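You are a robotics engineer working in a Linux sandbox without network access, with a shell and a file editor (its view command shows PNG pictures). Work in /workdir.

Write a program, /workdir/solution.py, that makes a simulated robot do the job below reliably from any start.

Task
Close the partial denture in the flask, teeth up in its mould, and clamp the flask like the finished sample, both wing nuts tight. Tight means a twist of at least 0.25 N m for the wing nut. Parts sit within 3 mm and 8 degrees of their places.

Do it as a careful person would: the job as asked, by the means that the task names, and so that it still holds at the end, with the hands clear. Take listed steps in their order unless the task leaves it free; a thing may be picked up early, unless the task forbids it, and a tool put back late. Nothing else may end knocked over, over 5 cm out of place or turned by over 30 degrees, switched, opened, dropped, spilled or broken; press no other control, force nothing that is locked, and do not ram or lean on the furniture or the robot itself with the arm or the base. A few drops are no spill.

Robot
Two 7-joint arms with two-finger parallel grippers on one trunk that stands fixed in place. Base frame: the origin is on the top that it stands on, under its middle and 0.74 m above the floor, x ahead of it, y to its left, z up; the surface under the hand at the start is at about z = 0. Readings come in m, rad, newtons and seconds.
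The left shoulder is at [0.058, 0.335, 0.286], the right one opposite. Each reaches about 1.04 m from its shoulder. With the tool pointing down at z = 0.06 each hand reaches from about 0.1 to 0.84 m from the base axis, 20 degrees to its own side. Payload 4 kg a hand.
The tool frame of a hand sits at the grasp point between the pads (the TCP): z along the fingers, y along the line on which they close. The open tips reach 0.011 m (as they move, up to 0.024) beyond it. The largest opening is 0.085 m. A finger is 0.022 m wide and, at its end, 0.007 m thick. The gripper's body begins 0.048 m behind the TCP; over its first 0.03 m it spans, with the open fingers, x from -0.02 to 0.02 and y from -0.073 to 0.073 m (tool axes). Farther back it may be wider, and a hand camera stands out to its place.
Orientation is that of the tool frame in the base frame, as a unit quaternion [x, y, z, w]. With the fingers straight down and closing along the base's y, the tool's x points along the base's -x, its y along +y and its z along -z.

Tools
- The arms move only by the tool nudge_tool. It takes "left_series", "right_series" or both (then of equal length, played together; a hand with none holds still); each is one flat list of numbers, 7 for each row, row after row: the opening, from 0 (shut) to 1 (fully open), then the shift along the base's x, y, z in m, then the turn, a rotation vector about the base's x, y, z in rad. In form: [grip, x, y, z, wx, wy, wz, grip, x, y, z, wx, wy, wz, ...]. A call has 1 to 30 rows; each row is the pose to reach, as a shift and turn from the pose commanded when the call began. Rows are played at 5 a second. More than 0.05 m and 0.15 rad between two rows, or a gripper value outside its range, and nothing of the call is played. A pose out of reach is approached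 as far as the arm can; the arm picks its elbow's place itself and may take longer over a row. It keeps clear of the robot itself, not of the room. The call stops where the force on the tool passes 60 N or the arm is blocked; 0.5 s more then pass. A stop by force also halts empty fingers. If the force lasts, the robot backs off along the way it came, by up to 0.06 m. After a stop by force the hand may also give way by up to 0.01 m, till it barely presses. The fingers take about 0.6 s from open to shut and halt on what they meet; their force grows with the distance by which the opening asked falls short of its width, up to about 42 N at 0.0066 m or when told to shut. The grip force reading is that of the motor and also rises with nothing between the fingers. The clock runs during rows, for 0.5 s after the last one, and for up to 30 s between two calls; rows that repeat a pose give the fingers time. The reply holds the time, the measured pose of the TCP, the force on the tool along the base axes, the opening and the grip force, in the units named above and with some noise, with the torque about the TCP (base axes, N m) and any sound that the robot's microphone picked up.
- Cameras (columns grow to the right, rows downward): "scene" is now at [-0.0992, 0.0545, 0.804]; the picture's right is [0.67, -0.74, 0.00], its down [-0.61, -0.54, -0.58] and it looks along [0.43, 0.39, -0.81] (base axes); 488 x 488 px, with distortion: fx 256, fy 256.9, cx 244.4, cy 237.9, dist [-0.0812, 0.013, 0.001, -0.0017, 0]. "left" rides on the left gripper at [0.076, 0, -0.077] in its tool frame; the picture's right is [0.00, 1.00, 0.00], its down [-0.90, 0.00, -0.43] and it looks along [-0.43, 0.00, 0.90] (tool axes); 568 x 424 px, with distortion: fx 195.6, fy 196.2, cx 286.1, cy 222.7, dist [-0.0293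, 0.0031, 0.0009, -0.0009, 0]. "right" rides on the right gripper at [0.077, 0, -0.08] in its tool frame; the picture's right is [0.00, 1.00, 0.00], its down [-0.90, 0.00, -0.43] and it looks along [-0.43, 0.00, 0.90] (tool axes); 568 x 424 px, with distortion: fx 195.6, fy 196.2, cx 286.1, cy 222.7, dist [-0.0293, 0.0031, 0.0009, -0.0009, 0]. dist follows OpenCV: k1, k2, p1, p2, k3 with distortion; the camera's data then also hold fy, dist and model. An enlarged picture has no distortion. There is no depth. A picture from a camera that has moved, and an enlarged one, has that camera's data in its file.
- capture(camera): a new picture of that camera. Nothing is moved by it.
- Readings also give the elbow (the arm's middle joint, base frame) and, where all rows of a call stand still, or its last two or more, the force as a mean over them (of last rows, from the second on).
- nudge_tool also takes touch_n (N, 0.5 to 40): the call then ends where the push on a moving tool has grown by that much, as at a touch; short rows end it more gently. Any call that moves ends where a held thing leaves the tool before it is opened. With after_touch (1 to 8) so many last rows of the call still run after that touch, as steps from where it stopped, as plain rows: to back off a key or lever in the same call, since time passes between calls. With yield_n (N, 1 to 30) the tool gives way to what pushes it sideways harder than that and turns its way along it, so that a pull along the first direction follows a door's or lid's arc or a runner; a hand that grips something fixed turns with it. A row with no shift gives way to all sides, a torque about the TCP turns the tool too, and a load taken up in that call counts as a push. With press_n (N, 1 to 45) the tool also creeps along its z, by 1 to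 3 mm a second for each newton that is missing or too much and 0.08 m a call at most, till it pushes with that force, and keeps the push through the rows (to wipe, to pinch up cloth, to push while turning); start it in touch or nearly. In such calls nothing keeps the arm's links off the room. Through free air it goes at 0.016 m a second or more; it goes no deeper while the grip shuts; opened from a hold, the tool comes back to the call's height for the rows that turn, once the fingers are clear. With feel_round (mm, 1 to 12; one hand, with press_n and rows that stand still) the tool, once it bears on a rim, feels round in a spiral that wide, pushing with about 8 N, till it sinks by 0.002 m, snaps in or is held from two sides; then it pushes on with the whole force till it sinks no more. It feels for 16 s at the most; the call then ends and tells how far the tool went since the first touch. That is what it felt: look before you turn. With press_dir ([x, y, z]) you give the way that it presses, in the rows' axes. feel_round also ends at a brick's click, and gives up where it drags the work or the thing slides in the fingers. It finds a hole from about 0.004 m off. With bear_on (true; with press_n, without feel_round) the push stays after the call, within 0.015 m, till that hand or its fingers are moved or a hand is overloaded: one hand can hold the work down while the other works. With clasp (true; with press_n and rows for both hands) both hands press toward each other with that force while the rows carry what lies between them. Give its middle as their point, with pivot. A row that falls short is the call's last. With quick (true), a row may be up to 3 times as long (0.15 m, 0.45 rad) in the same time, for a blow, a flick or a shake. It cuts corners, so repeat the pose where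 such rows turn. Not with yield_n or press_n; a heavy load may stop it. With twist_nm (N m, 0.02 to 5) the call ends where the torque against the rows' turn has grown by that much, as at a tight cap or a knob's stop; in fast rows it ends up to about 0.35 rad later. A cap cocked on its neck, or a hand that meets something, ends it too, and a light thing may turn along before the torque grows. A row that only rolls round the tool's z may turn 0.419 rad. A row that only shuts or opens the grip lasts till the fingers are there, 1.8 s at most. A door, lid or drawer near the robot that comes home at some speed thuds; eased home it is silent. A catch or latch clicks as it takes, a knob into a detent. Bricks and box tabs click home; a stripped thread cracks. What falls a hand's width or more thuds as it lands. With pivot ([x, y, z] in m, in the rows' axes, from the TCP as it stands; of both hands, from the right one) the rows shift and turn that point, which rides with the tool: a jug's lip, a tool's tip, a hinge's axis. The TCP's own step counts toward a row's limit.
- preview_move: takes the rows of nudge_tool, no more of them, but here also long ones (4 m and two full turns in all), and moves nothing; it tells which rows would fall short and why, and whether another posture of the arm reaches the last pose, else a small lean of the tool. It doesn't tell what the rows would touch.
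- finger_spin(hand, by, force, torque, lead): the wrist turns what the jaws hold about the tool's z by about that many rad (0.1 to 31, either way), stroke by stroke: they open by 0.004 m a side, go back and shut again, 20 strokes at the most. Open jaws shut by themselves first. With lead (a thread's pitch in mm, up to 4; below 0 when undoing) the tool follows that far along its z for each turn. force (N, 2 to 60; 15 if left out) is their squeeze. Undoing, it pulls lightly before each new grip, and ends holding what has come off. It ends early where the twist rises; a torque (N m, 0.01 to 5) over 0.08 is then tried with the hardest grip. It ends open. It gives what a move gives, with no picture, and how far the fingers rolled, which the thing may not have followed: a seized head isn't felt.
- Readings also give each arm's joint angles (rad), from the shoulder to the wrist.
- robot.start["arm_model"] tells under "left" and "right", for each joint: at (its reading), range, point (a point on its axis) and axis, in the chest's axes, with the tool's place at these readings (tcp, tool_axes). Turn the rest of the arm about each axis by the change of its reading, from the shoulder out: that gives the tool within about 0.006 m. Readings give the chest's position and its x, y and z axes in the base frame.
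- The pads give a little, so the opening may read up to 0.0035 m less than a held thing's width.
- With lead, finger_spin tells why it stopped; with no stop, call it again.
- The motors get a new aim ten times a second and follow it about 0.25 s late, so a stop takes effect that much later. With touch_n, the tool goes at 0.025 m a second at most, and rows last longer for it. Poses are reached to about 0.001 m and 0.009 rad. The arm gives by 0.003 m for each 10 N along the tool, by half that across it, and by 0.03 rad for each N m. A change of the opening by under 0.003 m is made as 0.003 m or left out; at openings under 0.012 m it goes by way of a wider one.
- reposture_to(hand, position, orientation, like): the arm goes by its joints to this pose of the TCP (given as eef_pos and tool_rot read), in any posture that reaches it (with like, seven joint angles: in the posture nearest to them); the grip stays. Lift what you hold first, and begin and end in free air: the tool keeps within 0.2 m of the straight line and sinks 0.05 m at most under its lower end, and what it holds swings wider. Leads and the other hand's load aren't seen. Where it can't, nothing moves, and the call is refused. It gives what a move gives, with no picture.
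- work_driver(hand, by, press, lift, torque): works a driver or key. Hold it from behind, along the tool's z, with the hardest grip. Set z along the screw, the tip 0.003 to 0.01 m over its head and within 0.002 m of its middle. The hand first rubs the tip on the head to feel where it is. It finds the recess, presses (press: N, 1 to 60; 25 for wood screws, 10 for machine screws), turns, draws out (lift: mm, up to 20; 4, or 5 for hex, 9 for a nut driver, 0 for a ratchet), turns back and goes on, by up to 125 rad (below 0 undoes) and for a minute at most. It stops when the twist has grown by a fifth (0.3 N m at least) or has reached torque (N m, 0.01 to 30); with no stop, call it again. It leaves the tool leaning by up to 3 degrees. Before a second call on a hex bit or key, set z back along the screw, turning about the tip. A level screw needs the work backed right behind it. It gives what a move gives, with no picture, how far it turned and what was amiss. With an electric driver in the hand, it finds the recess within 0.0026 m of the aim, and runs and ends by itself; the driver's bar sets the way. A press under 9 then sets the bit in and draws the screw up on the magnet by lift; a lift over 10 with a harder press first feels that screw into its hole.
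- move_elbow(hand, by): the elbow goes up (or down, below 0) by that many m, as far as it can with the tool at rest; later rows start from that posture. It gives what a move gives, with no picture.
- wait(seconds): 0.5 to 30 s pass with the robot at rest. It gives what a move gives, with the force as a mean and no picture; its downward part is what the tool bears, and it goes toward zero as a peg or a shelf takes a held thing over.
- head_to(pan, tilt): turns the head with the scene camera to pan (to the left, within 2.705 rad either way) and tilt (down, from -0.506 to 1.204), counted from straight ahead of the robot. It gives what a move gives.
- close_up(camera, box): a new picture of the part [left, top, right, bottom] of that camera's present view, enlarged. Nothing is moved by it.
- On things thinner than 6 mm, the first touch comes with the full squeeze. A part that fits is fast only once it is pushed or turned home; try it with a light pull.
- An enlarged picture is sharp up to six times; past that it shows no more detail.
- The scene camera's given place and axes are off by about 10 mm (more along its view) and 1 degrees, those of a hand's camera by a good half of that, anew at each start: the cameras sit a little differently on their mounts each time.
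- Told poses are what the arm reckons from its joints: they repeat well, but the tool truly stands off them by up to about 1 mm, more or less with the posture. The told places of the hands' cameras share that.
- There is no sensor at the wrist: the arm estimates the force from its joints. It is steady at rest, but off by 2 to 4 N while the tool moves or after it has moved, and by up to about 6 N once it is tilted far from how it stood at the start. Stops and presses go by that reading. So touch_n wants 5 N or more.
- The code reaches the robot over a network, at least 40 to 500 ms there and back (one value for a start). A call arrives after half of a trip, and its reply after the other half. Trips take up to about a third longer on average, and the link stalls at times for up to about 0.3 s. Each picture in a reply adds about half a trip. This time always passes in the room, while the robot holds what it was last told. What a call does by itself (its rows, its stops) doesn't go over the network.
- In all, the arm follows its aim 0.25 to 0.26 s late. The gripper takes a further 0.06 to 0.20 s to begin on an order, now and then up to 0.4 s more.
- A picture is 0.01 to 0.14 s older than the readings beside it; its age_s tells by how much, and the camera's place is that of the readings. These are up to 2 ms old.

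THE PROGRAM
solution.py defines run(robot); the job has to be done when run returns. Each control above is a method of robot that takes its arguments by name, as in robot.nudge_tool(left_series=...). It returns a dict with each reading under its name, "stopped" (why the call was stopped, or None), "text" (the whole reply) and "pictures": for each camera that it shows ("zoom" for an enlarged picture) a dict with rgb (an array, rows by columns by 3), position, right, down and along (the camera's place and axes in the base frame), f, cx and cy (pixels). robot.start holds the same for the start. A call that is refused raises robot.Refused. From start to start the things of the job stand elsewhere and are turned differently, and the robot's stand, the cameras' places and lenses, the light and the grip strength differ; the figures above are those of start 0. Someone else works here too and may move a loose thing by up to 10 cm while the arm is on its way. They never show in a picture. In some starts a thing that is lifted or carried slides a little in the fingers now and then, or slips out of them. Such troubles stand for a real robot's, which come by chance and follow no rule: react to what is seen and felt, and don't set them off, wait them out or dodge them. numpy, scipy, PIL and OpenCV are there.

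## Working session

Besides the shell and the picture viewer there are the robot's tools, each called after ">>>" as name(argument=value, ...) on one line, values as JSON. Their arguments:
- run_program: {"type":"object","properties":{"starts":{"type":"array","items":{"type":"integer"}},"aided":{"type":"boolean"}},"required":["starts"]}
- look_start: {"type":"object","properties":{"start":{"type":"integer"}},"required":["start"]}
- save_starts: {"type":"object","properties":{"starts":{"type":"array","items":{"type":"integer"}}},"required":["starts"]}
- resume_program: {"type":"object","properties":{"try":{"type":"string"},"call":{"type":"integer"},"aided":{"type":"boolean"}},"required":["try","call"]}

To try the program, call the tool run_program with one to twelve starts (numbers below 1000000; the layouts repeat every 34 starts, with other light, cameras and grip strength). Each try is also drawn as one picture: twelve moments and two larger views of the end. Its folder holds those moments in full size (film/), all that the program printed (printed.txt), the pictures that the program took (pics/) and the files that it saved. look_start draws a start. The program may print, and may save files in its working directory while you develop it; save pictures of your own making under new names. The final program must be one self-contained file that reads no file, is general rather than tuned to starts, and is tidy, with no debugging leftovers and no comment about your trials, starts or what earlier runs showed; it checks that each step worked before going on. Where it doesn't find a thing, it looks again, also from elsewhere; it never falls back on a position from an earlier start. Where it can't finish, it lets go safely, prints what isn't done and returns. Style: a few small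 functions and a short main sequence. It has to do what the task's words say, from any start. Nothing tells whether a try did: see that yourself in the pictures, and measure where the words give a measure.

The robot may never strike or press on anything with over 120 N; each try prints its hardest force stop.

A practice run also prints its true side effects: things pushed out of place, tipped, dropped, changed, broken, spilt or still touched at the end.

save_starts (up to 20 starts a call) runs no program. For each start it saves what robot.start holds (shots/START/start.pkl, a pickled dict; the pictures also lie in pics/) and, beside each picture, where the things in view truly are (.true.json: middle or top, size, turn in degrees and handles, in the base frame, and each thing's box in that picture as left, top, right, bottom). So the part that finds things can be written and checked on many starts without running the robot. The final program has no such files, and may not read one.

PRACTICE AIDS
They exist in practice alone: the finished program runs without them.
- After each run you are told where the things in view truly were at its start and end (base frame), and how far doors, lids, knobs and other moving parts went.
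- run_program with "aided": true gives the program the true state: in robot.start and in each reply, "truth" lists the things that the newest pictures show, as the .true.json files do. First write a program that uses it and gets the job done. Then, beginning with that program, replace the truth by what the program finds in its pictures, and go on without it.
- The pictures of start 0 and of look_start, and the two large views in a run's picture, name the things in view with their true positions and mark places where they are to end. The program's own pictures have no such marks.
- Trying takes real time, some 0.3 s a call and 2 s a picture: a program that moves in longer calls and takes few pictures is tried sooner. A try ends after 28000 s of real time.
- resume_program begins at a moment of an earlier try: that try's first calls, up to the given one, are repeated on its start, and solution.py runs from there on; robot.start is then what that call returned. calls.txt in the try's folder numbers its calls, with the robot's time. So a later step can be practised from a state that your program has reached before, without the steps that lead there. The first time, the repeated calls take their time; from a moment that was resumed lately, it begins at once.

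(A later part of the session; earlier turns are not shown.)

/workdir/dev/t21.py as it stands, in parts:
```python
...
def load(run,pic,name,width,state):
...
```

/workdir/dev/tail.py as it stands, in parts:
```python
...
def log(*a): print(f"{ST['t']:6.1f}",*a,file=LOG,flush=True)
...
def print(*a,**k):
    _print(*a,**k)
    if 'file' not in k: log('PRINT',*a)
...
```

```bash
cd /workdir && cat src/a_geometry.py
```

```text
"""Closes the partial denture in its flask and clamps the flask with the bar and both wing nuts.

The parts are found with the hand cameras by fitting their known shapes to the edges in the
pictures. Poses are 4 x 4 matrices in the base frame; lengths are in m, shapes are drawn in mm.
"""
from contextlib import suppress
from dataclasses import dataclass, field
from functools import cache, lru_cache
from itertools import islice, product

import cv2
import numpy as np
from numpy.linalg import inv, norm
from scipy.ndimage import binary_fill_holes, maximum_filter1d
from scipy.spatial import KDTree
from scipy.spatial.transform import Rotation as Rot


class Trouble(Exception):
    """A step did not work out; it may be tried again."""


class Blocked(Trouble):
    """A hand has met something."""


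class NoWay(Trouble):
    """An arm cannot get to a place from where it is."""


# ---------------------------------------------------------------- poses

def frame(place=(0, 0, 0), turn=(0, 0, 0)):
    pose = np.eye(4)
    pose[:3, 3], pose[:3, :3] = place, Rot.from_rotvec(turn).as_matrix()
    return pose


def flat(x, y, yaw, z=0.0):
    return frame((x, y, z), (0, 0, yaw))


def down(place, yaw, lean=0.0):
    """The tool pointing down; a positive lean turns it about its closing line, camera uppermost."""
    return frame(place, (0, 0, yaw)) @ frame(turn=(0, np.pi + lean, 0))


def shifted(pose, step):
    return frame(step) @ pose


def raised(pose, height):
    return shifted(pose, (0, 0, height))


def apply(pose, points):
    return np.asarray(points) @ pose[:3, :3].T + pose[:3, 3]


def change(a, b):
    """The shift and the rotation vector, in base axes, that take pose a to pose b."""
    return np.r_[b[:3, 3] - a[:3, 3], Rot.from_matrix(b[:3, :3] @ a[:3, :3].T).as_rotvec()]


def changed(pose, by):
    return frame(pose[:3, 3] + by[:3], by[3:]) @ frame(-pose[:3, 3]) @ pose


def heading(pose):
    return np.arctan2(-pose[0, 1], pose[1, 1])


def leaning(tool):
    return np.arctan2(tool[2, 0], -tool[2, 2])


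def levelled(pose, height=0.0):
    return flat(*pose[:2, 3], heading(pose), height)


def upright(pose):
    return pose[2, 2] > 0.8


def stands(pose):
    return pose[2, 2] > 0.9995 and pose[2, 3] < 0.003


def wrap(angle):
    return (angle + np.pi) % (2 * np.pi) - np.pi


def unit(v):
    return v / np.maximum(norm(v, axis=-1, keepdims=True), 1e-12)


HALF_TURN = flat(0, 0, np.pi)


# ---------------------------------------------------------------- shapes

def rounded(corners, radius, steps=3):
    corners, t = np.array(corners, float), np.linspace(0, 1, steps + 1)[:, None]
    return np.vstack([b + radius * ((1 - t) ** 2 * unit(a - b) + t ** 2 * unit(c - b))
                      for a, b, c in zip(np.roll(corners, 1, 0), corners, np.roll(corners, -1, 0))])


def oblong(a, b, radius, narrow=None, steps=3):
    narrow = narrow or b
    return rounded([(a, -b), (a, b), (-a, narrow), (-a, -narrow)], radius, steps)


def circle(radius, x=0.0):
    t = np.arange(20) * np.pi / 10
    return np.c_[x + radius * np.cos(t), radius * np.sin(t)]


def loft(*levels, foot=False, top=False):
    """The faces that join outlines, each given with its height."""
    rings = [np.c_[outline, np.full(len(outline), z)] for outline, z in levels]
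    walls = [np.array([a[i - 1], a[i], b[i], b[i - 1]])
             for a, b in zip(rings, rings[1:]) for i in range(len(a))]
    return walls + [rings[0][::-1]] * foot + [rings[-1]] * top


def lathe(x, *profile, top=False):
    return loft(*[(circle(radius, x), z) for radius, z in profile], top=top)


def triangles(faces):
    return np.array([(f[0], f[i], f[i + 1]) for f in faces for i in range(1, len(f) - 1)]) / 1000


class Shape:
    """A mesh, with points along its edges and the normals of the two faces that meet there."""

    def __init__(self, faces, spacing):
        edges, rows = {}, []
        for face in faces:
            ahead = np.roll(face, -1, 0)
            normal = unit(np.cross(face, ahead).sum(0))
            for a, b in zip(face, ahead):
                edges.setdefault(frozenset((tuple(a.round(4)), tuple(b.round(4)))), [a, b]).append(normal)
        for a, b, *normals in edges.values():
            count = max(1, round(norm(b - a) / spacing))
            sharp = len(normals) == 1 or normals[0] @ normals[-1] < 0.8
            rows += [np.r_[(a + (b - a) * (i + 0.5) / count) / 1000, unit(b - a), normals[0], normals[-1], sharp]
                     for i in range(count)]
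        self.points, self.tangents, self.left, self.right, sharp = np.hsplit(np.array(rows), [3, 6, 9, 12])
        self.sharp, self.triangles, self.tree = sharp[:, 0] > 0, triangles(faces), KDTree(self.points)


def flask_wall(low, high):
    outer, inset = oblong(39, 28, 14), oblong(38, 27, 13.4)
    return (inset, low), (outer, low + 1), (outer, high - 1), (inset, high)


def clamp_faces():
    faces = loft((oblong(74, 40, 8.2), 0.3), (oblong(74, 40, 8.2), 11.7), top=True)
    faces += loft((oblong(44, 33, 2), 12), (oblong(44, 33, 2), 15.7), (oblong(41.7, 30.7, 0.3), 16),
                  (oblong(40, 29, 0.3), 14.6), (oblong(40, 29, 0.3), 12))
    for x in (-58, 58):
        faces += lathe(x, (3.6, 12), (3.6, 65)) + lathe(x, (4, 65), (4, 92.6), (3, 93.6), top=True)
    return faces


def mould_faces(*surround):
    hollow = oblong(18.6, 8.35, 2.5, 5.25)
    return loft(*surround, (oblong(19.4, 9.15, 3, 6.05), 22), (hollow, 20.9), (hollow, 17.8), top=True)


def lower_faces():
    faces = loft(*flask_wall(0, 22), (oblong(26, 21, 7), 22), foot=True) + mould_faces((oblong(25.99, 21, 7), 22))
    for x in (-32.5, 32.5):
        faces += lathe(x, (2.45, 22), (2.45, 30.6), (1.25, 32), top=True)
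    return faces


def denture_faces():
    gum = oblong(18.05, 7.65, 2.65, 4.65)
    faces = loft((gum, 0.3), (gum, 6), (oblong(16.8, 6.4, 2.15, 3.4), 7.2), foot=True, top=True)
    for x, a, b in ((-14, 3.3, 3.95), (-7, 3.3, 3.95), (1.8, 5.25, 4.9), (12.2, 5.25, 4.9)):
        tooth = oblong(a, b, 0.95 * min(a, b), steps=4)
        faces += loft(*[(k * tooth + (x, 0), z) for k, z in
                        ((0.94, 7.2), (1, 9.8), (0.97, 12.2), (0.84, 14.1), (0.6, 14.9), (0.2, 15.1))], top=True)
    return faces


def ring_faces():
    window, mouth = oblong(26, 21, 7), oblong(26.8, 21.8, 7.5)
    faces = loft((mouth, 0), *flask_wall(0, 24), (mouth, 24), (window, 23.2), (window, 0.8), (mouth, 0))
    return faces + [f for x in (-32.5, 32.5) for f in lathe(x, (3.8, 24), (2.7, 22.9))]


def lid_faces():
    plug = oblong(25, 20, 7)
    return loft((plug, 0), (plug, 6), foot=True) + loft(*flask_wall(6, 15), foot=True, top=True)


def bar_faces():
    faces = loft((oblong(71, 11, 6.4), 0.3), (oblong(71, 11, 6.4), 9.8), foot=True, top=True)
    return faces + [f for x in (-58, 58) for f in lathe(x, (5.1, 10), (4.4, 9.3))]


def nut_faces():
    faces = lathe(0, (7.9, 0), (8.5, 0.6), (8.5, 11.4), (7.9, 12), (5.2, 12), (4.3, 11.1), (4.3, 0.9), (5.2, 0), (7.9, 0))
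    rim = np.array([(8.3, 1.8), (15, 5), (20, 15), (18, 21), (12, 20), (7.6, 12)])
    side = np.array([(8.3, 2.7), (14.4, 5.6), (19.1, 15), (17.4, 20.1), (12.5, 19.3), (8.3, 11.6)])
    wing = loft((side, -1.7), (rim, -0.9), (rim, 0.9), (side, 1.7), foot=True, top=True)
    return faces + [f[:, [0, 2, 1]] * (s, -s, 1) for s in (1, -1) for f in wing]


def stack_faces(count):
    """The clamp with so many parts in their places."""
    layers = [(clamp_faces, 0, 0), (lower_faces, 0, 12), (denture_faces, 0, 30), (ring_faces, 0, 34),
              (lid_faces, 0, 52), (bar_faces, 0, 67), (nut_faces, -58, 77), (nut_faces, 58, 77)]
    return [face + (x, 0, z) for faces, x, z in layers[:count + 1] if faces is not denture_faces for face in faces()]


def fingertip(width):
    """How far the fingertips reach beyond the TCP at this opening."""
    return np.sqrt(0.0575 ** 2 - (width / 2 - 0.0055) ** 2) - 0.033


def finger_triangles(width):
    """Both fingers, a little enlarged, in the tool frame."""
    y, z = 500 * width, 1000 * fingertip(width)
    sections = ((20, 0, 36, z - 70), (20, 0, 24, z - 42), (12, -0.5, 16, z - 36), (12, -0.5, 8.5, z + 1))
    finger = loft(*[(np.array([(a, y + b), (a, y + c), (-a, y + c), (-a, y + b)]), h) for a, b, c, h in sections],
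                  foot=True, top=True)
    return triangles(finger + [f * (-1, -1, 1) for f in finger])


def pad_edges(width):
    """Points and tangents, in the tool frame, of the edges of both finger pads that the camera sees."""
    lines = [((10.9, y, -4.9), (10.9, y, -37.5)) for y in (0.05, 1.55, 6.65)]
    lines += [((10.9, y, -37.5), (-10.9, y, -37.5)) for y in (0, 1.5)]
    lines += [((-10.9, 0.05, -4.9), (-10.9, 0.05, -37.5)), ((6, 0.07, 0), (-6, 0.07, 0)),
              ((10.23, 0.07, -2.45), (10.23, 6.7, -2.45))]
    a, b = np.array(lines).transpose(1, 0, 2) / 1000
    points = (a + np.linspace(0.08, 0.92, 14)[:, None, None] * (b - a)).reshape(-1, 3)
    points, tangents = points + (0, width / 2, fingertip(width)), np.tile(unit(b - a), (14, 1))
    return np.vstack([points, points * (1, -1, 1)]), np.vstack([tangents, tangents * (1, -1, 1)])


@cache
def hand_points(width):
    """Points on the fingers, the gripper's body, what is mounted on it and the wrist, in the tool frame."""
    y, tip = 500 * width, 1000 * fingertip(width)
    finger = [(x, y + out, tip - back) for x, back in ((-6, 0), (6, 0), *product((-11, 11), (5, 15, 25, 35))) for out in (0, 8)]
    links = [(x, k * (y + out), tip - back) for x in (-20, -10, 0, 10, 20) for out, back in ((24, 42), (31, 58), (31, 78))
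             for k in (np.linspace(0, 1, 8) if back > 50 else (0.6, 0.8, 1))]
    body = [(*p, -back) for back in range(85, 360, 15) for p in circle(38 if back < 170 else 48)]
    camera = [(*(p + (81, 0)), -88 + 30 * np.sin(up)) for up in np.linspace(-1.4, 1.4, 9) for p in circle(30 * np.cos(up))]
    boxes = [*product((-32, -43, -55), (5, 16), range(-122, -76, 15)), *product((50, 63, 77), range(0, 50, 12), (-128, -158))]
    side = np.array(finger + links + boxes)
    return np.vstack([side, side * (1, -1, 1), body, camera]) / 1000
```

```bash
cd /workdir && grep -n -A45 "MOVE denture" runs/040_start10/log.txt | head -90 | cut -c1-200; echo; grep GRID runs/041*/log.txt | cut -c1-200
```

```text
47: 136.9 MOVE denture left seat w10 r0.36 tw-12 lean-0 -> r0.41 tw19 [370.3 589.2 30.1 | 59.5 0.0 0.0] (real 191s, previews 16)
48- 141.6   at left [174.7 675.1 87.7 | 59.1 0.0 -179.8] [-60.  27.  16. 120. -13.  34.  26.] elbow 0.66
49- 141.6   o008 denture 0.76 [172.3 668.2 0.0 | 59.0 -0.0 -0.0] err [ 0.3 -1.8 -0.3] yaw -0 tilt 0
50- 141.6      lead denture 0.42 err [ 0.3 -1.8 -0.3] yaw -0 tilt 0
51- 150.2   o009 denture 0.61 [173.3 667.2 0.0 | 58.8 -0.0 0.0] err [ 0.3 -1.8 -0.3] yaw -0 tilt 0
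52- 152.0   picked w 0.0091
53- 155.8   at left [373.2 594.4 145.3 | 60.0 -0.2 179.7] [-25.  25.  21. 108. -12.  48.  -7.] elbow 0.66
54- 155.8   o010 denture 0.54 [371.4 588.2 112.0 | 59.3 -1.9 -0.2] err [ 0.3 -2.  -0.4] yaw -1 tilt 0
55- 155.8      held [-6.0 -0.1 33.0 | 0.2 -0.3 -179.8] -> [-5.9 -0.3 33.1 | 0.7 -0.1 -179.8] err [ 0.2 -2.   0. ] yaw -1 tilt 0
56- 155.8   o010 ask half 0.83 [370.4 589.3 12.0 | 59.5 -0.0 -0.0] err [ 1.4 -1.7 -0. ] yaw -0 tilt 0
57- 164.1   o011 denture 0.60 [371.9 588.1 38.3 | 59.8 -1.6 -0.2] err [ 0.8 -2.   0. ] yaw -0 tilt 0
58- 164.1      held [-6.0 -0.1 33.0 | 0.2 -0.3 -179.8] -> [-5.7 -0.2 33.1 | 0.1 0.4 -179.7] err [ 0.8 -2.   0.3] yaw -0 tilt 0
59- 164.1   o011 ask half 0.82 [370.2 589.3 11.9 | 59.5 -0.0 -0.0] err [ 1.2 -1.7 -0.1] yaw -1 tilt 0
60- 169.0   sank 5.6 of 12.8 True [0.8, 0.3, 2.1]
61- 170.6   sank 0.3 of 7.2 True [0.1, -0.4, 0.8]
62- 172.9   o012 denture 0.58 [370.9 587.9 38.4 | 59.3 -1.2 0.0] err [ 0.8 -2.3  0.1] yaw -1 tilt 1
63- 172.9      held [-6.0 -0.1 33.0 | 0.2 -0.3 -179.8] -> [-5.6 -0.2 33.2 | 0.3 0.9 -179.8] err [ 0.8 -2.2  0.3] yaw -1 tilt 1
64- 172.9   o012 ask half 0.83 [370.3 589.1 12.0 | 59.5 -0.0 -0.0] err [ 1.3 -1.9 -0. ] yaw -0 tilt 0
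65- 177.9   sank 6.4 of 12.9 True [1.0, 0.5, 1.0]
66- 179.5   sank 0.0 of 6.5 True [0.8, 1.7, 0.9]
67- 183.0   o013 denture 0.58 [371.7 588.1 38.8 | 59.6 -0.4 -0.3] err [ 0.6 -2.   0.5] yaw -0 tilt 2
68- 183.0      held [-6.0 -0.1 33.0 | 0.2 -0.3 -179.8] -> [-5.9 -0.2 33.0 | 0.3 -0.3 -179.9] err [ 0.6 -2.   0.9] yaw -0 tilt 2
69- 183.0   o013 ask half 0.80 [370.3 589.5 12.1 | 59.5 0.0 -0.0] err [ 1.3 -1.5  0.1] yaw 0 tilt 0
70- 187.8   sank 4.8 of 12.0 True [0.4, 1.4, 2.0]
71- 189.4   sank 0.2 of 7.2 True [0.3, 1.3, 1.7]
72- 193.0   o014 denture 0.57 [370.6 587.7 38.7 | 58.8 -1.4 0.3] err [ 0.5 -1.5  0.4] yaw -1 tilt 1
73- 193.0      held [-6.0 -0.1 33.0 | 0.2 -0.3 -179.8] -> [-5.7 -0.2 33.2 | 0.8 0.5 -179.8] err [ 0.5 -1.5  0.6] yaw -1 tilt 1
74- 193.0   o014 ask half 0.83 [370.4 589.1 11.9 | 59.4 -0.0 -0.0] err [ 1.4 -1.9 -0.1] yaw 0 tilt 0
75- 197.9   sank 5.1 of 12.0 True [1.1, 0.2, 1.7]
76- 199.5   sank 0.1 of 6.9 True [0.5, 0.0, 1.7]
77- 203.0   o015 denture 0.58 [371.2 587.9 38.5 | 59.3 -1.2 -0.1] err [ 0.2 -1.2  0.2] yaw -1 tilt 2
78- 203.0      held [-6.0 -0.1 33.0 | 0.2 -0.3 -179.8] -> [-5.7 -0.2 33.2 | 0.7 0.7 -179.9] err [ 0.2 -1.2  0.3] yaw -1 tilt 2
79- 203.0   o015 ask half 0.81 [370.0 589.4 12.1 | 59.4 -0.0 -0.0] err [ 1.  -1.6  0.1] yaw 0 tilt 0
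80- 207.9   sank 5.8 of 12.9 True [0.2, 0.2, 2.3]
81- 209.4   sank 0.0 of 7.1 True [0.2, -0.1, 2.5]
82- 212.9   o016 denture 0.57 [371.6 589.6 39.1 | 59.4 -1.0 -0.0] err [ 0.5 -1.5 -0.2] yaw -1 tilt 2
83- 212.9      held [-6.0 -0.1 33.0 | 0.2 -0.3 -179.8] -> [-5.8 -0.2 33.1 | 0.9 0.1 -179.8] err [ 0.4 -1.5  0.2] yaw -1 tilt 2
84- 212.9   o016 ask half 0.80 [370.2 589.3 12.1 | 59.4 -0.0 -0.0] err [ 1.1 -1.7  0.1] yaw 0 tilt 0
85- 217.7   sank 5.0 of 12.3 True [1.0, 1.9, 2.7]
86- 219.2   sank 0.1 of 7.3 True [1.4, 1.7, 1.7]
87- 220.4 PRINT Trouble: the denture does not go into its place
88- 224.3   at left [297.2 619.6 44.8 | 61.2 -0.1 179.9] [-40.  34.  15. 120. -19.  28.   8.] elbow 0.63
89- 226.2   sank 11.3 of 13.5 True [-0.2, 0.8, 0.9]
90- 229.0 STATE 156
91: 229.0 MOVE denture left seat w10 r0.38 tw9 lean-0 -> r0.41 tw19 [370.2 589.3 30.1 | 59.4 0.0 0.0] (real 302s, previews 22)
92- 232.0   at left [299.1 620.7 87.3 | 59.7 -0.1 -179.9] [-37.  29.  18. 118. -15.  36.   6.] elbow 0.65
93- 232.0   o017 denture 0.74 [296.1 613.7 0.0 | 61.4 -0.0 0.0] err [ 1.1 -1.3 -0.3] yaw 0 tilt 0
94- 232.0      lead denture 0.83 err [ 1.1 -1.3 -0.3] yaw 0 tilt 0
95- 240.7   o018 denture 0.64 [297.6 612.7 0.0 | 61.3 -0.2 -0.0] err [ 0.6 -1.4 -0.3] yaw 0 tilt 0
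96- 242.6   picked w 0.0091
97- 245.7   at left [372.5 593.8 144.4 | 59.6 0.0 179.7] [-25.  25.  21. 108. -12.  48.  -7.] elbow 0.66
98- 245.7   o019 denture 0.60 [371.2 588.6 111.3 | 59.4 -1.5 0.1] err [ 0.1 -1.6  0. ] yaw 0 tilt 0
99- 245.7      held [-4.5 -0.1 32.8 | 0.3 0.3 -179.6] -> [-4.3 -0.1 33.0 | 0.2 1.4 -179.6] err [ 0.1 -1.5  0.2] yaw 0 tilt 0
100- 245.7   o019 ask half 0.82 [370.4 589.5 12.1 | 59.4 -0.0 -0.0] err [ 1.4 -1.5  0.1] yaw 0 tilt 0
101- 251.6   o020 denture 0.63 [371.2 587.9 39.0 | 60.0 -0.1 -0.0] err [ 0.2 -2.1 -0.3] yaw -0 tilt 1
102- 251.6      held [-4.5 -0.1 32.8 | 0.3 0.3 -179.6] -> [-4.3 -0.1 32.9 | 0.1 1.2 -179.6] err [ 0.2 -2.1 -0. ] yaw -0 tilt 1
103- 251.6   o020 ask half 0.82 [370.3 589.3 12.2 | 59.5 -0.0 -0.0] err [ 1.3 -1.7  0.2] yaw 0 tilt 0
104- 256.5   sank 4.9 of 11.7 True [0.1, 0.7, 0.4]
105- 258.0   sank 0.2 of 6.8 True [0.3, 0.1, 0.4]
106- 261.5   o021 denture 0.63 [371.4 587.8 39.6 | 59.5 -0.9 -0.2] err [ 0.4 -1.3  0.3] yaw -1 tilt 1
107- 261.5      held [-4.5 -0.1 32.8 | 0.3 0.3 -179.6] -> [-4.3 -0.1 33.0 | 0.1 1.4 -179.6] err [ 0.4 -1.3  0.6] yaw -1 tilt 1
108- 261.5   o021 ask half 0.81 [370.3 589.3 12.1 | 59.4 -0.0 -0.0] err [ 1.3 -1.7  0.1] yaw 0 tilt 0
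109- 266.5   sank 5.5 of 11.6 True [0.3, 0.5, 2.6]
110- 268.1   sank 0.1 of 6.1 True [-0.5, 0.8, 2.3]
111- 271.6   o022 denture 0.64 [371.7 589.1 38.9 | 59.4 -1.0 -0.2] err [ 0.6 -2.  -0.4] yaw -1 tilt 1
112- 271.6      held [-4.5 -0.1 32.8 | 0.3 0.3 -179.6] -> [-4.2 -0.1 33.0 | 0.1 1.6 -179.6] err [ 0.6 -2.  -0.2] yaw -1 tilt 1
113- 271.6   o022 ask half 0.83 [370.3 589.4 12.1 | 59.4 -0.0 -0.0] err [ 0.3 -1.6  0.1] yaw 0 tilt 0
114- 276.7   sank 6.2 of 12.0 True [0.0, 0.2, 1.0]
115- 277.9   sank 2.5 of 5.8 False [-2.3, 1.7, 7.9]
116- 281.1   o023 ask half 0.81 [370.4 589.2 12.0 | 59.3 -0.0 -0.0] err [ 1.4 -1.8  0. ] yaw 0 tilt 0
117- 281.1   o023 denture 0.77 [370.7 589.0 31.2 | 59.5 -1.3 0.0] err [ 1.6 -1.2  0.9] yaw -0 tilt 0
118- 281.1      lead denture 1.21 err [ 1.6 -1.2  0.9] yaw -0 tilt 0
119- 281.1 STATE 197
120- 281.1 MOVE flask ring left seat w56 r0.54 tw-17 lean-0 -> r0.40 tw19 [370.4 589.2 33.8 | 59.3 0.0 0.0] (real 362s, previews 26)
121- 285.5   at left [412.6 742.8 80.7 | 32.0 0.3 180.0] [-43.  45.  12.  83. -10.  53.  25.] elbow 0.58
122- 285.5   o024 ask ring 0.81 [409.7 746.0 0.0 | 31.9 -0.1 -0.0] err [ 0.7 -2.   0. ] yaw 180 tilt 0
123- 291.9   o025 ask ring 0.82 [410.6 744.1 0.0 | 32.1 -0.1 -0.0] err [ 0.6 -1.9  0. ] yaw 180 tilt 0
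124- 293.8   picked w 0.056
125- 297.1   at left [370.4 589.3 137.6 | 59.1 -0.3 180.0] [-25.  26.  20. 110. -12.  46.  -8.] elbow 0.66
126- 297.1   o026 ask ring 0.78 [371.1 588.0 111.2 | 59.0 -0.1 -0.1] err [ 1.1 -1.   0.2] yaw 180 tilt 0
127- 297.1      held [0.1 -0.0 26.2 | 0.1 -0.2 179.9] -> [0.2 -0.0 26.2 | 0.1 -0.2 180.0] err [ 1.1 -1.   0.2] yaw 180 tilt 0
128- 297.1   o026 ask half 0.78 [370.3 589.4 12.1 | 59.5 -0.1 -0.0] err [ 1.3 -1.7  0.1] yaw 1 tilt 0
129- 305.1   o027 ask ring 0.79 [371.3 587.2 47.7 | 59.4 -0.0 -0.0] err [ 1.3 -1.8 -0.3] yaw 180 tilt 0
130- 305.1      held [0.1 -0.0 26.2 | 0.1 -0.2 179.9] -> [0.2 -0.0 26.2 | 0.1 -0.2 -180.0] err [ 1.3 -1.8 -0.3] yaw 180 tilt 0
131- 305.1   o027 ask half 0.87 [370.4 589.2 12.0 | 59.4 0.0 -0.0] err [ 1.4 -1.8  0. ] yaw 0 tilt 0
132- 310.1   sank 4.5 of 16.8 True [0.9, 1.9, -2.1]
133- 312.2   sank 9.1 of 12.3 True [-1.2, 1.7, -1.6]
134- 314.8   o028 ask half 0.62 [370.6 588.8 11.8 | 59.6 0.0 0.0] err [ 1.6 -2.2 -0.2] yaw 1 tilt 0
135- 314.8   o028 ask ring 0.80 [370.7 588.7 34.1 | 59.4 -0.2 -0.1] err [ 0.7 -1.3  0.1] yaw 180 tilt 0
136- 314.8 STATE 222

 192.1 GRID (-1.4,-1.3)  3.7 | ( 0.3,-1.4)  0.8 | ( 0.2,-1.3)  0.7 | ( 0.9,-2.0)  0.8 | ( 1.5,-1.5)  0.8
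 222.7 GRID (-1.0,-1.4)  3.6 | (-0.6,-1.3)  3.2 | (-0.2,-0.5)  4.9 | ( 1.0,-1.0)  1.6 | ( 1.3,-0.6)  4.6
 253.3 GRID (-0.6, 0.5)  5.5 | (-1.0, 0.6)  5.5 | ( 0.5,-0.9)  1.4 | ( 0.7,-1.0)  1.7 | ( 1.8,-0.3)  4.6
 278.9 GRID (-1.5, 0.9)  5.6 | (-0.9, 1.4)  5.4 | (-0.2, 0.5)  5.4 | ( 1.1, 1.3)  5.4 | ( 1.7,-0.1)  4.4
 305.7 GRID (-1.7, 2.0)  5.4 | ( 0.1, 2.6)  5.4 | ( 0.4, 1.7)  5.1 | ( 0.9, 0.9)  4.7 | ( 1.5, 1.3)  4.4
 306.8 GRID again [ 0.3  0.2 -0. ]
 323.9 GRID feel 1.5 1.5 [ 2.5 -0.6 -0.9] 12.3 [0.2, 0.5, 0.9]
 327.4 GRID again [1.3 0.1 0. ]
 344.6 GRID feel -1.5 1.5 [-0.6 -0.3 -3. ] 12.4 [0.7, 0.6, 1.7]
 348.2 GRID again [-1.4  0.6 -0.7]
 362.8 GRID feel 0 -2 [-0.1 -4.  -1.2] 9.7 [0.6, 1.2, 1.5]
 366.3 GRID again [-1.  -0.8  0. ]
```

```bash
cd /workdir && sed -n 1,60p src/b_vision.py; grep -n "def find_mount" -A25 src/b_vision.py; grep MOUNT runs/040_*/log.txt | cut -c1-150
```

```text
# ---------------------------------------------------------------- fitting shapes to pictures

def told_camera(picture):
    return frame(picture["position"], Rot.from_matrix(np.c_[picture["right"], picture["down"], picture["along"]]).as_rotvec())


class View:
    """An enlarged picture of a hand camera, with the pose and the opening of its hand."""

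    def __init__(self, arm, picture):
        self.arm, self.tool, self.width = arm, told_camera(picture) @ inv(arm.mount), arm.width
        self.f, self.centre = picture["f"], np.array([picture["cx"], picture["cy"]])
        self.rgb, self.size = picture["rgb"], np.array(picture["rgb"].shape[1::-1])

    @property
    @lru_cache(maxsize=6)
    def image(self):
        return cv2.GaussianBlur(self.rgb.astype(np.float32), (0, 0), 0.8)

    @property
    def camera(self):
        return self.tool @ changed(self.arm.mount, self.arm.mount_error)

    def pixels(self, points):
        seen = apply(inv(self.camera), points)
        return self.centre + self.f * seen[..., :2] / np.maximum(seen[..., 2:], 1e-3)

    def shows(self, pixels, border=0):
        return ((pixels >= border) & (pixels <= self.size - 1 - border)).all(-1)

    def fingers(self):
        return apply(self.tool, finger_triangles(self.width))


def sample(image, pixels):
    return cv2.remap(image, pixels.astype(np.float32), None, cv2.INTER_LINEAR, borderMode=cv2.BORDER_REPLICATE)


def hidden(eye, points, mesh):
    """Which of the points the triangles hide from the eye."""
    a, b, c = (mesh - eye).transpose(1, 0, 2)
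    normal = np.cross(b - a, c - a)
    offset = (normal * a).sum(1)
    a, b, c, normal, offset = (v[offset < 0] for v in (a, b, c, normal, offset))
    rays = unit(points - eye)
    i, j = np.nonzero((rays @ np.cross(a, b).T <= 0) & (rays @ np.cross(b, c).T <= 0) & (rays @ np.cross(c, a).T <= 0))
    result = np.zeros(len(points), bool)
    result[i[offset[j] / (rays[i] * normal[j]).sum(1) < norm(points[i] - eye, axis=1) - 0.0012]] = True
    return result


def facing_edges(view, shape, pose):
    """Indices of the shape's edge points that show as edges in the view unless something hides them."""
    sight = unit(apply(inv(pose), view.camera[:3, 3]) - shape.points)
    left, right, along = (np.einsum("ij,ij->i", sight, v) for v in (shape.left, shape.right, shape.tangents))
    return np.nonzero((((left > 0) != (right > 0)) | (shape.sharp & (left > 0))) & (np.abs(along) < 0.95))[0]


166:def find_mount(arm, views):
167-    """Works out how the camera truly sits on the hand, from pictures of the finger pads."""
168-    pads = [(view, apply(view.tool, points), tangents @ view.tool[:3, :3].T)
169-            for view in views for points, tangents in [pad_edges(view.width)]]
170-    view, points, tangents = pads[0]
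171-    arm.mount_error, edges = np.zeros(6), edge_field(view, 5)
172-    shifts = np.array([level_shifts(0.021, 0.001) + (0, 0, z) for z in np.arange(-9, 10) * 0.003])
173-    scores = [agreement(view, edges, points, tangents, -layer @ view.tool[:3, :3].T) for layer in shifts]
174-    arm.mount_error[:3] = shifts.reshape(-1, 3)[np.argmax(scores)]
175-    for reach in (1, 1, 0.7, 0.5, 0.4, 0.3, 0.2, 0.2, 0.15, 0.15):
176-        rows, gaps, found = [25 * np.eye(6)[3:]], [-25 * arm.mount_error[3:]], []
177-        for view, points, tangents in pads:
178-            normals, targets, weights = match_edges(view, points, tangents, reach / 1000)
179-            off, across = misfit(view, points, normals, targets)
180-            trust = 1000 * np.sqrt(weights / np.hypot(1, off / 0.0001))
181-            axes, lever = view.tool[:3, :3], points - view.camera[:3, 3]
182-            rows.append(trust[:, None] * np.c_[across @ axes, np.cross(lever, across) @ axes])
183-            gaps.append(off * trust)
184-            found.append(weights.mean())
185-        arm.mount_error += np.linalg.lstsq(np.vstack(rows), np.concatenate(gaps), rcond=None)[0]
186-    return np.mean(found)
runs/040_start10/log.txt:  25.4 MOUNT left 0.8 [-0.4 -0.1  2.1 -4.5  2.4 -3.5]
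runs/040_start18/log.txt:  28.1 MOUNT left 0.88 [-1.9 -1.5 -2.5 -5.3 -2.  -7.8]
runs/040_start20/log.txt:  25.3 MOUNT left 0.79 [ 0.3 -1.4 -0.7  2.9 -1.3 -5.1]
runs/040_start20/log.txt:  55.6 MOUNT right 0.82 [ 0.   1.4  4.8  7.4  5.3 -1.2]
runs/040_start23/log.txt:  22.1 MOUNT left 0.84 [-0.5 -5.8  0.6 -3.5 -0.3 -3.1]
runs/040_start23/log.txt:  43.9 MOUNT right 0.81 [  2.3   5.2  -3.3 -15.7   4.5  -1.3]
runs/040_start27/log.txt:  29.3 MOUNT left 0.86 [-1.2  7.1 -1.3  0.9  2.3  2.3]
runs/040_start27/log.txt:  65.9 MOUNT right 0.9 [ -3.3  -0.3  14.5 -16.1  -2.7  -6.7]
runs/040_start3/log.txt:  24.1 MOUNT left 0.72 [-0.3 -7.2 -2.8 -2.7 -3.3  9.1]
runs/040_start3/log.txt: 283.0 MOUNT right 0.83 [-2.5 -0.8 -3.9  6.6  4.4  3.3]
runs/040_start30/log.txt:  25.6 MOUNT left 0.83 [ 1.6 -3.7 -3.3  2.6 -5.4 -9.4]
runs/040_start30/log.txt:  53.5 MOUNT right 0.91 [-2.1 -6.2  8.6  0.2  2.9  2.6]
runs/040_start31/log.txt:  28.0 MOUNT left 0.86 [ 6.2  0.3 -3.6 -0.8 -1.2  9.1]
runs/040_start31/log.txt:  89.2 MOUNT right 0.84 [  8.   -7.9  -6.8 -10.9  -7.2   5.7]
runs/040_start43/log.txt:  24.7 MOUNT left 0.8 [3.6 4.4 2.4 0.2 8.1 1. ]
runs/040_start43/log.txt:  49.8 MOUNT right 0.9 [ 4.6  0.9 -9.6  1.4  7.9 -0.1]
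runs/040_start5/log.txt:  25.7 MOUNT left 0.87 [-2.7  4.9  0.4 -4.8  1.4  2. ]
runs/040_start5/log.txt:  75.2 MOUNT right 0.76 [ 2.4 -3.9  1.3 -3.   7.6  1.2]
runs/040_start54/log.txt:  26.4 MOUNT left 0.8 [ 1.5  0.5 13.9 12.6  1.8 -1.4]
runs/040_start54/log.txt:  64.4 MOUNT right 0.92 [ 0.2 -3.7  0.3  0.9  2.  -2.3]
runs/040_start8/log.txt:  24.8 MOUNT left 0.76 [-3.  -1.6  5.7  0.3 12.  -8.6]
runs/040_start8/log.txt:  48.2 MOUNT right 0.87 [ 5.3  3.  -1.1  2.7  2.2 -2.9]
```

```bash
cd /workdir && cat > dev/t30.py <<'E'
import pickle,glob,numpy as np
from scipy.spatial.transform import Rotation as Rot
np.set_printoptions(precision=2,suppress=True,linewidth=200)
for f in sorted(glob.glob('runs/040_*/start.pkl')):
    s=pickle.load(open(f,'rb')); out=[]
    for a in('left','right'):
        p=s['pictures'][a]; R=Rot.from_quat(s[a+'_tool_rot']).as_matrix(); t=np.array(s[a+'_eef_pos'])
        C=np.array([p['right'],p['down'],p['along']]).T
        out+=[R.T@(np.array(p['position'])-t)*1e3, Rot.from_matrix(R.T@C).as_euler('zyx',degrees=True)]
    print(f[5:17],*out)
print(s['left_tool_rot'],s['left_eef_pos'],{k:v for k,v in s['pictures']['left'].items() if k!='rgb'})
E
python dev/t30.py; ls runs/040_start10 | head -80 | tr '\n' ' '; ls runs/040_start10/pics | head
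```

```text
040_start10/ [ 77.2  -0.7 -79.9] [ 90.06 -25.58   0.04] [ 77.24  -1.24 -79.16] [ 90.06 -25.51   0.1 ]
040_start18/ [ 77.    -0.55 -79.8 ] [ 90.1  -25.61   0.01] [ 76.8  -0.6 -79.5] [ 90.07 -25.58  -0.03]
040_start20/ [ 76.    0.2 -79.7] [ 90.01 -25.5   -0.08] [ 76.1  -0.1 -79.4] [ 90.03 -25.54  -0.06]
040_start23/ [ 77.4   0.3 -80.2] [ 90.05 -25.52   0.04] [ 77.64   0.2  -79.16] [ 90.06 -25.5   -0.02]
040_start27/ [ 77.   -0.6 -80. ] [ 90.02 -25.49  -0.08] [ 77.2   -1.25 -79.1 ] [ 89.96 -25.49  -0.09]
040_start3/s [ 77.6    0.74 -79.9 ] [ 89.91 -25.45   0.05] [ 77.5   0.9 -79.1] [ 89.9  -25.46   0.1 ]
040_start30/ [ 77.8    0.26 -80.  ] [ 90.01 -25.52   0.03] [ 77.8   0.6 -79.1] [ 89.97 -25.49   0.01]
040_start31/ [ 76.2   -0.04 -79.9 ] [ 89.96 -25.5    0.02] [ 76.   -0.5 -79.3] [ 89.97 -25.5    0.02]
040_start43/ [ 76.7  -0.6 -79.9] [ 89.94 -25.4   -0.07] [ 76.4  -0.9 -79.2] [ 89.94 -25.46  -0.01]
040_start5/s [ 77.4   -0.45 -80.4 ] [ 90.06 -25.45   0.1 ] [ 77.8  -0.3 -79. ] [ 89.99 -25.54   0.01]
040_start54/ [ 77.1   0.8 -79.8] [ 89.99 -25.49   0.06] [ 76.7   0.5 -79.6] [ 89.98 -25.48   0.01]
040_start8/s [ 76.36  -0.14 -79.65] [ 90.04 -25.5   -0.04] [ 76.    -0.45 -79.3 ] [ 89.96 -25.44  -0.11]
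[0.0, 1.0, 0.001, -0.001] [0.5382, -0.0701, 0.2859] {'position': array([ 0.46, -0.07,  0.37]), 'right': array([0., 1., 0.]), 'down': array([ 0.9 , -0.  ,  0.43]), 'along': array([ 0.43,  0.  , -0.9 ]), 'f': 195.6, 'cx': 286.1, 'cy': 222.7, 'fy': 196.2, 'dist': array([-0.03,  0.  ,  0.  , -0.  ,  0.  ]), 'model': 'radial', 'age_s': 0.047}
calls.txt carve1.png film film.png log.txt map.pkl o001.jpg o002.jpg o003.jpg o004.jpg o005.jpg o006.jpg o007.jpg o008.jpg o009.jpg o010.jpg o011.jpg o012.jpg o013.jpg o014.jpg o015.jpg o016.jpg o017.jpg o018.jpg o019.jpg o020.jpg o021.jpg o022.jpg o023.jpg o024.jpg o025.jpg o026.jpg o027.jpg o028.jpg o029.jpg o030.jpg o031.jpg o032.jpg o033.jpg o034.jpg o035.jpg o036.jpg o037.jpg o038.jpg o039.jpg o040.jpg o041.jpg o042.jpg o043.jpg o044.jpg o045.jpg o046.jpg o047.jpg o048.jpg o049.jpg o050.jpg o051.jpg o052.jpg o053.jpg o054.jpg o055.jpg o056.jpg o057.jpg o058.jpg o059.jpg o060.jpg o061.jpg o062.jpg o063.jpg o064.jpg o065.jpg o066.jpg o067.jpg o068.jpg o069.jpg o070.jpg o071.jpg o072.jpg o073.jpg o074.jpg 000_left.json
000_left.png
000_right.json
000_right.png
000_scene.json
000_scene.png
013_zoom.json
013_zoom.png
015_zoom.json
015_zoom.png
```

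```bash
cd /workdir && cat > dev/t31.py <<'E'
import pickle,glob,numpy as np,sys
from scipy.spatial.transform import Rotation as Rot
from numpy.linalg import inv
np.set_printoptions(precision=2,suppress=True,linewidth=200)
for d in sorted(glob.glob(sys.argv[1]))[:4]:
    print(d)
    s=pickle.load(open(d+'/start.pkl','rb'))
    for a in('left','right'):
        p=s['pictures'][a]; R=Rot.from_quat(s[a+'_tool_rot']).as_matrix(); t=np.array(s[a+'_eef_pos'])
        print(' start',a,R.T@(np.array(p['position'])-t)*1e3)
    import os
    print(' ',[l.strip() for l in open(d+'/log.txt') if 'MOUNT' in l])
    for f in sorted(glob.glob(d+'/views*.pkl'))[:1]:
        V=pickle.load(open(f,'rb'))
        for v in V[::6]:
            m=inv(v['tool'])@v['camera']; print('  ',v['arm'],m[:3,3]*1e3,Rot.from_matrix(m[:3,:3]).as_euler('zyx',degrees=True), v['tool'][:3,3])
E
ls -d runs/03[5-9]* | tr '\n' ' '; python dev/t31.py 'runs/035_*'
```

```text
runs/035_start11 runs/035_start13 runs/035_start17 runs/035_start19 runs/035_start23 runs/035_start25 runs/035_start27 runs/035_start31 runs/035_start33 runs/035_start43 runs/035_start5 runs/035_start54 runs/036_start43 runs/037_start43 runs/038_start43 runs/039_start43 runs/035_start11
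 start left [ 76.5   0.1 -80.1]
 start right [ 76.3   -0.05 -79.5 ]
  ['22.1 MOUNT left 0.76 [  0.8  -0.1 -10.   -3.7   3.1  -2.7]']
   left [ 77.14  -0.08 -89.93] [ 89.92 -25.38  -0.25] [0.02 0.68 0.33]
   left [ 77.19   0.14 -90.16] [ 89.91 -25.39  -0.34] [0.27 0.61 0.33]
   left [ 77.93   0.42 -89.66] [ 89.79 -25.4   -0.4 ] [0.4  0.4  0.33]
   left [ 77.92   0.63 -89.86] [ 89.9  -25.34  -0.27] [0.36 0.16 0.33]
runs/035_start13
 start left [ 77.06  -0.69 -79.95]
 start right [ 77.2  -0.8 -79.3]
  ['26.7 MOUNT left 0.87 [ 8.1 -0.6 -1.8  1.8 -9.7  7.7]', '44.8 MOUNT right 0.87 [-5.   4.   4.4 -5.4  4.2  0.3]']
   left [ 84.67  -0.12 -81.85] [ 90.44 -26.     0.27] [ 0.17 -0.    0.33]
   right [ 71.42   3.24 -74.73] [ 90.03 -25.31  -0.31] [-0.2  -0.56  0.33]
   right [ 72.5    2.89 -74.69] [ 90.1  -25.35  -0.25] [ 0.02 -0.68  0.33]
   right [ 72.66   3.57 -74.79] [ 90.01 -25.21  -0.27] [ 0.27 -0.61  0.33]
   right [ 73.09   4.02 -74.91] [ 90.01 -25.23  -0.3 ] [ 0.4  -0.4   0.33]
   right [ 72.41   4.88 -74.73] [ 89.98 -25.24  -0.33] [ 0.36 -0.16  0.33]
   right [ 71.64   5.15 -74.97] [ 90.   -25.16  -0.37] [0.17 0.   0.33]
runs/035_start17
 start left [ 77.44   0.2  -80.26]
 start right [ 78.    -0.21 -79.3 ]
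  ['24.5 MOUNT left 0.77 [-1.1  4.3 -4.2 -2.2  2.9 -3.3]', '55.4 MOUNT right 0.87 [-7.1  0.7  7.1  7.5  5.1 -0. ]']
   left [ 75.86   3.75 -84.12] [ 89.77 -25.29  -0.12] [0.4  0.4  0.33]
   left [ 75.54   3.61 -84.25] [ 89.68 -25.38  -0.17] [0.36 0.15 0.33]
   left [ 75.21   3.71 -84.21] [ 89.59 -25.44  -0.3 ] [ 0.17 -0.    0.33]
   right [ 70.82   0.85 -72.21] [ 89.99 -25.12   0.42] [ 0.02 -0.68  0.33]
   right [ 70.45   1.13 -72.05] [ 89.86 -25.17   0.32] [ 0.27 -0.61  0.33]
   right [ 69.98   1.73 -71.91] [ 89.88 -25.19   0.3 ] [ 0.4  -0.4   0.33]
   right [ 69.26   1.72 -72.39] [ 89.94 -25.27   0.4 ] [ 0.36 -0.15  0.33]
   right [ 69.13   0.98 -72.47] [ 89.82 -25.25   0.42] [0.17 0.   0.33]
runs/035_start19
 start left [ 76.4   0.1 -80.1]
 start right [ 76.1  -0.4 -79.4]
  ['23.7 MOUNT left 0.76 [-11.1  -2.4  12.6   0.7  -6.    3.4]', '65.8 MOUNT right 0.68 [  3.9   2.6 -10.    1.9   9.8   5.7]']
   left [ 65.02  -2.32 -67.76] [ 90.32 -25.73   0.17] [0.02 0.68 0.33]
   left [ 65.14  -2.11 -67.3 ] [ 90.34 -25.76   0.19] [0.27 0.61 0.33]
   left [ 65.5   -1.68 -67.66] [ 90.34 -25.73   0.27] [0.4  0.4  0.33]
   left [ 66.32  -1.46 -67.26] [ 90.37 -25.78   0.37] [0.36 0.16 0.33]
   left [ 66.42  -1.95 -67.55] [ 90.35 -25.85   0.24] [ 0.17 -0.    0.33]
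   right [ 81.55   2.46 -89.34] [ 90.5 -25.    0.3] [0.17 0.   0.33]
```

```bash
cd /workdir && cat > dev/t32.py <<'E'
import pickle,glob,numpy as np,sys
np.set_printoptions(precision=2,suppress=True,linewidth=200)
for f in sorted(glob.glob('runs/040_*/views1.pkl'))[:6]:
    V=pickle.load(open(f,'rb')); P=np.array([v['tool'][:3,3] for v in V]).reshape(-1,6,3)*1e3
    print(f,np.linalg.norm(P[:,0]-P[:,-1],axis=1),np.linalg.norm(P[:,1]-P[:,-1],axis=1))
E
python dev/t32.py; sed -n 60,165p src/b_vision.py; sed -n 1,75p src/d_scene.py
```

```text
runs/040_start10/views1.pkl [0.   0.01 0.1  0.09] [0.   0.01 0.01 0.01]
runs/040_start18/views1.pkl [0.1  0.1  0.02 0.11 0.09] [0.   0.1  0.11 0.1  0.13]
runs/040_start20/views1.pkl [0.1  0.01 0.13 0.1  0.16 0.13 0.14 0.01 0.14] [0.01 0.1  0.14 0.   0.16 0.1  0.1  0.01 0.13]
runs/040_start23/views1.pkl [0.1  0.   0.1  0.   0.01 0.09 0.01] [0.   0.02 0.09 0.   0.01 0.09 0.1 ]
runs/040_start27/views1.pkl [0.01 0.02 0.11 0.   0.1  0.01 0.01] [0.   0.   0.   0.   0.   0.   0.01]
runs/040_start3/views1.pkl [0.   0.01 0.02 0.12] [0.   0.01 0.02 0.1 ]

def visible_edges(view, shape, pose, cover=(), most=1200):
    index = facing_edges(view, shape, pose)
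    index = index[view.shows(view.pixels(apply(pose, shape.points[index])), 4)]
    index = index[::len(index) // most + 1]
    mesh = np.concatenate([apply(pose, shape.triangles), view.fingers(), *cover])
    return index[~hidden(view.camera[:3, 3], apply(pose, shape.points[index]), mesh)]


def edge_normals(view, points, tangents):
    pixels = view.pixels(points)
    return pixels, unit(view.pixels(points + 1e-4 * tangents) - pixels)[:, ::-1] * (1, -1)


def match_edges(view, points, tangents, reach):
    """Looks across each edge point for an edge in the picture: its normal, pixel and weight."""
    pixels, normals = edge_normals(view, points, tangents)
    spread = max(0.9, reach * view.f / np.median(norm(points - view.camera[:3, 3], axis=1)))
    step = max(0.5, spread / 8)
    offsets = np.arange(-int(2.5 * spread / step) - 2, int(2.5 * spread / step) + 3) * step
    lines = pixels[:, None] + normals[:, None] * offsets[:, None]
    profile = sum(sample(view.image, lines + k * normals[:, None, ::-1] * (1, -1)) for k in (-1.5, 0, 1.5)) / 3
    slope = norm(profile[:, 2:] - profile[:, :-2], axis=2) / (2 * step * np.sqrt(profile[:, 1:-1].mean(2) / 100 + 0.2))
    a, b, c = slope[:, :-2], slope[:, 1:-1], slope[:, 2:]
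    at = offsets[2:-2] + step * np.clip(0.5 * (a - c) / np.minimum(a - 2 * b + c, -1e-6), -0.5, 0.5)
    weight = ((b >= a) & (b > c)) * b ** 2 / (b ** 2 + 36) * np.exp(-0.5 * (at / spread) ** 2)
    best = np.arange(len(points)), weight.argmax(1)
    return normals, pixels + normals * at[best][:, None], weight[best]


def misfit(view, points, normals, targets):
    """How far the points lie off their matched edges (m), and the direction in which that grows."""
    camera = view.camera
    rays = np.c_[(targets - view.centre) / view.f, np.ones(len(targets))]
    across = unit(np.c_[normals, -(normals * rays[:, :2]).sum(1)]) @ camera[:3, :3].T
    return ((points - camera[:3, 3]) * across).sum(1), across


@dataclass
class Fit:
    pose: np.ndarray
    score: float


def fit(view, shape, start, leeway, cover=(), pivot=None):
    """Refines a pose; leeway is how far it may be off in shift and turn, as seen from the pivot's frame."""
    pivot = frame(start[:3, 3]) if pivot is None else pivot
    prior = np.kron(np.eye(2), pivot[:3, :3].T) / np.array(leeway)[:, None]
    prior[:3, 3:] = prior[:3, :3] @ np.cross(pivot[:3, 3] - start[:3, 3], np.eye(3))
    pose = start
    for turn, reach in enumerate((1.5, 1, 0.7, 0.5, 0.35, 0.25, 0.2)):
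        if turn % 3 == 0:
            index = visible_edges(view, shape, pose, cover)
        if len(index) < 25:
            return Fit(start, 0.0)
        points = apply(pose, shape.points[index])
        normals, targets, weights = match_edges(view, points, shape.tangents[index] @ pose[:3, :3].T, reach / 1000)
        off, across = misfit(view, points, normals, targets)
        trust = np.sqrt(weights * 100 / len(index)) / max(0.0002, reach / 2000)
        rows = np.vstack([np.c_[across, np.cross(points - pose[:3, 3], across)] * trust[:, None], prior])
        pose = changed(pose, np.linalg.lstsq(rows, np.r_[-off * trust, prior @ change(pose, start)], rcond=None)[0])
    return Fit(pose, weights.mean())


def slopes(image):
    """Each pixel's edge as a vector of twice its angle, and its squared strength against the brightness."""
    gx, gy = (cv2.Sobel(image, cv2.CV_32F, *order) / 8 for order in ((1, 0), (0, 1)))
    xx, yy, xy = (gx * gx).sum(2), (gy * gy).sum(2), (gx * gy).sum(2)
    return np.dstack([xx - yy, 2 * xy]) / (xx + yy + 1e-6)[..., None], (xx + yy) / (image.mean(2) / 100 + 0.2)


def edge_field(view, blur):
    """The picture's edges as vectors of twice their angle, smoothed over so many pixels."""
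    doubled, strength = slopes(cv2.GaussianBlur(view.image, (0, 0), max(0.3, blur / 2)))
    weight = strength / (strength + 30 / (1 + blur / 2) ** 2)
    return cv2.GaussianBlur(doubled * weight[..., None], (0, 0), max(0.5, blur / 2))


def agreement(view, edges, points, tangents, shifts):
    """For each shift of the edge points, how well they agree with the picture's edge field."""
    _, n = edge_normals(view, points, tangents)
    doubled = np.c_[n[:, 0] ** 2 - n[:, 1] ** 2, 2 * n[:, 0] * n[:, 1]]
    return (sample(edges, view.pixels(points + shifts[:, None])) * doubled).sum(2).mean(1)


def level_shifts(span, step):
    line = np.arange(-round(span / step), round(span / step) + 1) * step
    return np.array([(x, y, 0) for x in line for y in line])


def search(view, shape, starts, span, leeway, cover=(), pivot=None, keep=3):
    """The best fit near any of the starts, each of which may be off by span on the level."""
    step = max(0.0008, span / 9)
    edges = edge_field(view, step * view.f / norm(starts[0][:3, 3] - view.camera[:3, 3]))
    shifts, found = level_shifts(span, step), []
    for start in starts:
        index = visible_edges(view, shape, start, cover, most=260)
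        if len(index) >= 15:
            scores = agreement(view, edges, apply(start, shape.points[index]),
                               shape.tangents[index] @ start[:3, :3].T, shifts)
            found.append(Fit(shifted(start, shifts[scores.argmax()]), scores.max()))
    found.sort(key=lambda f: -f.score)
    fits = [fit(view, shape, f.pose, leeway, cover, pivot) for f in found[:keep]]
    return max(fits, key=lambda f: f.score, default=Fit(starts[0], 0.0))




# ---------------------------------------------------------------- the parts

@dataclass(eq=False)
class Rest:
    """A way in which a part usually lies on the table."""
    warmth: float = None        # log of red over blue about its middle, less that of the table
    pose: np.ndarray = field(default_factory=frame)


@dataclass(eq=False)
class Kind:
    """Each hold is the axis along which the fingers close, the point between their pads and the width there (mm).

    The first hold is the one with which the part is put in its place.
    """
    name: str
    shape: Shape
    holds: list
    rests: list
    seat: float = 0.0           # the height of its foot over that of the part that it goes onto
    hover: float = 0.0          # how high over its seat it is lined up
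    telltale: Shape = None      # the edges that tell one end from the other


@cache
def stack(count):
    holds = [(Y, (x, 0, 9), 80) for x in (-21, 21)] + [(X, (x, 0, 63), 8) for x in (-58, 58)]
    return Kind("clamp", Shape(stack_faces(count), 1.3), holds, [Rest(None if count else 0.1)])


def by_walls(z):
    return [(Y, (0, 0, z), 56), (X, (0, 0, z), 78), *[(Y, (x, 0, z + 4), 56) for x in (-21, 21)],
            *[(X, (0, y, z + 4), 78) for y in (-11, 11)]]


X, Y, Z = range(3)
STUDS = (-0.058, 0.058)
TIGHT = 0.5     # N m; twice what is asked, as the readings are noisy
DENTURE_SHAPE = Shape(denture_faces(), 0.5)
SAMPLE = Kind("finished sample", Shape(stack_faces(7), 1.3), [], [Rest(0.66)])
LOWER = Kind("lower flask half", Shape(lower_faces(), 0.9), by_walls(12), [Rest(0.58)], 0.012, 0.008,
             Shape(mould_faces(), 0.5))
DENTURE = Kind("denture", DENTURE_SHAPE, [(Y, (6, 0, 13), 10), (X, (0, 0, 8), 36), (Z, (4, 0, 7.5), 15)], [Rest(0.48)],
               0.0183, 0.009, DENTURE_SHAPE)
RING = Kind("flask ring", Shape(ring_faces(), 0.9), by_walls(11), [Rest(0.15)], 0.022, 0.014)
LID = Kind("flask lid", Shape(lid_faces(), 0.7), by_walls(12), [Rest(1.28)], 0.018, 0.01)
BAR = Kind("pressure bar", Shape(bar_faces(), 0.8), [(Y, (x, 0, 7), 22) for x in (0, -40, 40)], [Rest(0.33)], 0.067, 0.034)
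NUT = Kind("wing nut", Shape(nut_faces(), 0.5),
           [(Y, (0, 0, 10), 17), (X, (0, 0, 14.5), 40), (Z, (0, 0, 9), 18)],
           [Rest(0.25), Rest(0.17, frame((0, 0.0105, 0.0085), (np.pi / 2, 0, 0)))], 0.0175, 0.015)
ON_TABLE = (0.01, 0.01, 0.0002, 0.002, 0.002, 0.2)      # leeways for a fit
AS_TAKEN = (0.003, 0.0005, 0.00002, 0.005, 0.005, 0.02)


def resting(shape, turn):
    """The pose of a shape that is so turned and touches the table."""
    pose = frame(turn=turn)
    return raised(pose, max(0, -apply(pose, shape.points)[:, 2].min()))


def attitude(shape, pose):
    """The shape laid squarely on the table, with the same side up as it has at this pose."""
    axis = np.abs(pose[2, :3]).argmax()
    up = np.eye(3)[axis] * np.sign(pose[2, axis])
    return resting(shape, np.cross(up, (0, 0, np.pi / 2)) + (np.pi * (up[2] < 0), 0, 0))


def on_rim(kind, pose):
    return kind is NUT and abs(pose[2, 1]) > 0.9


def rolled(kind, pose):
    """How far a nut that lies on its rim has rolled from having its wings level."""
```

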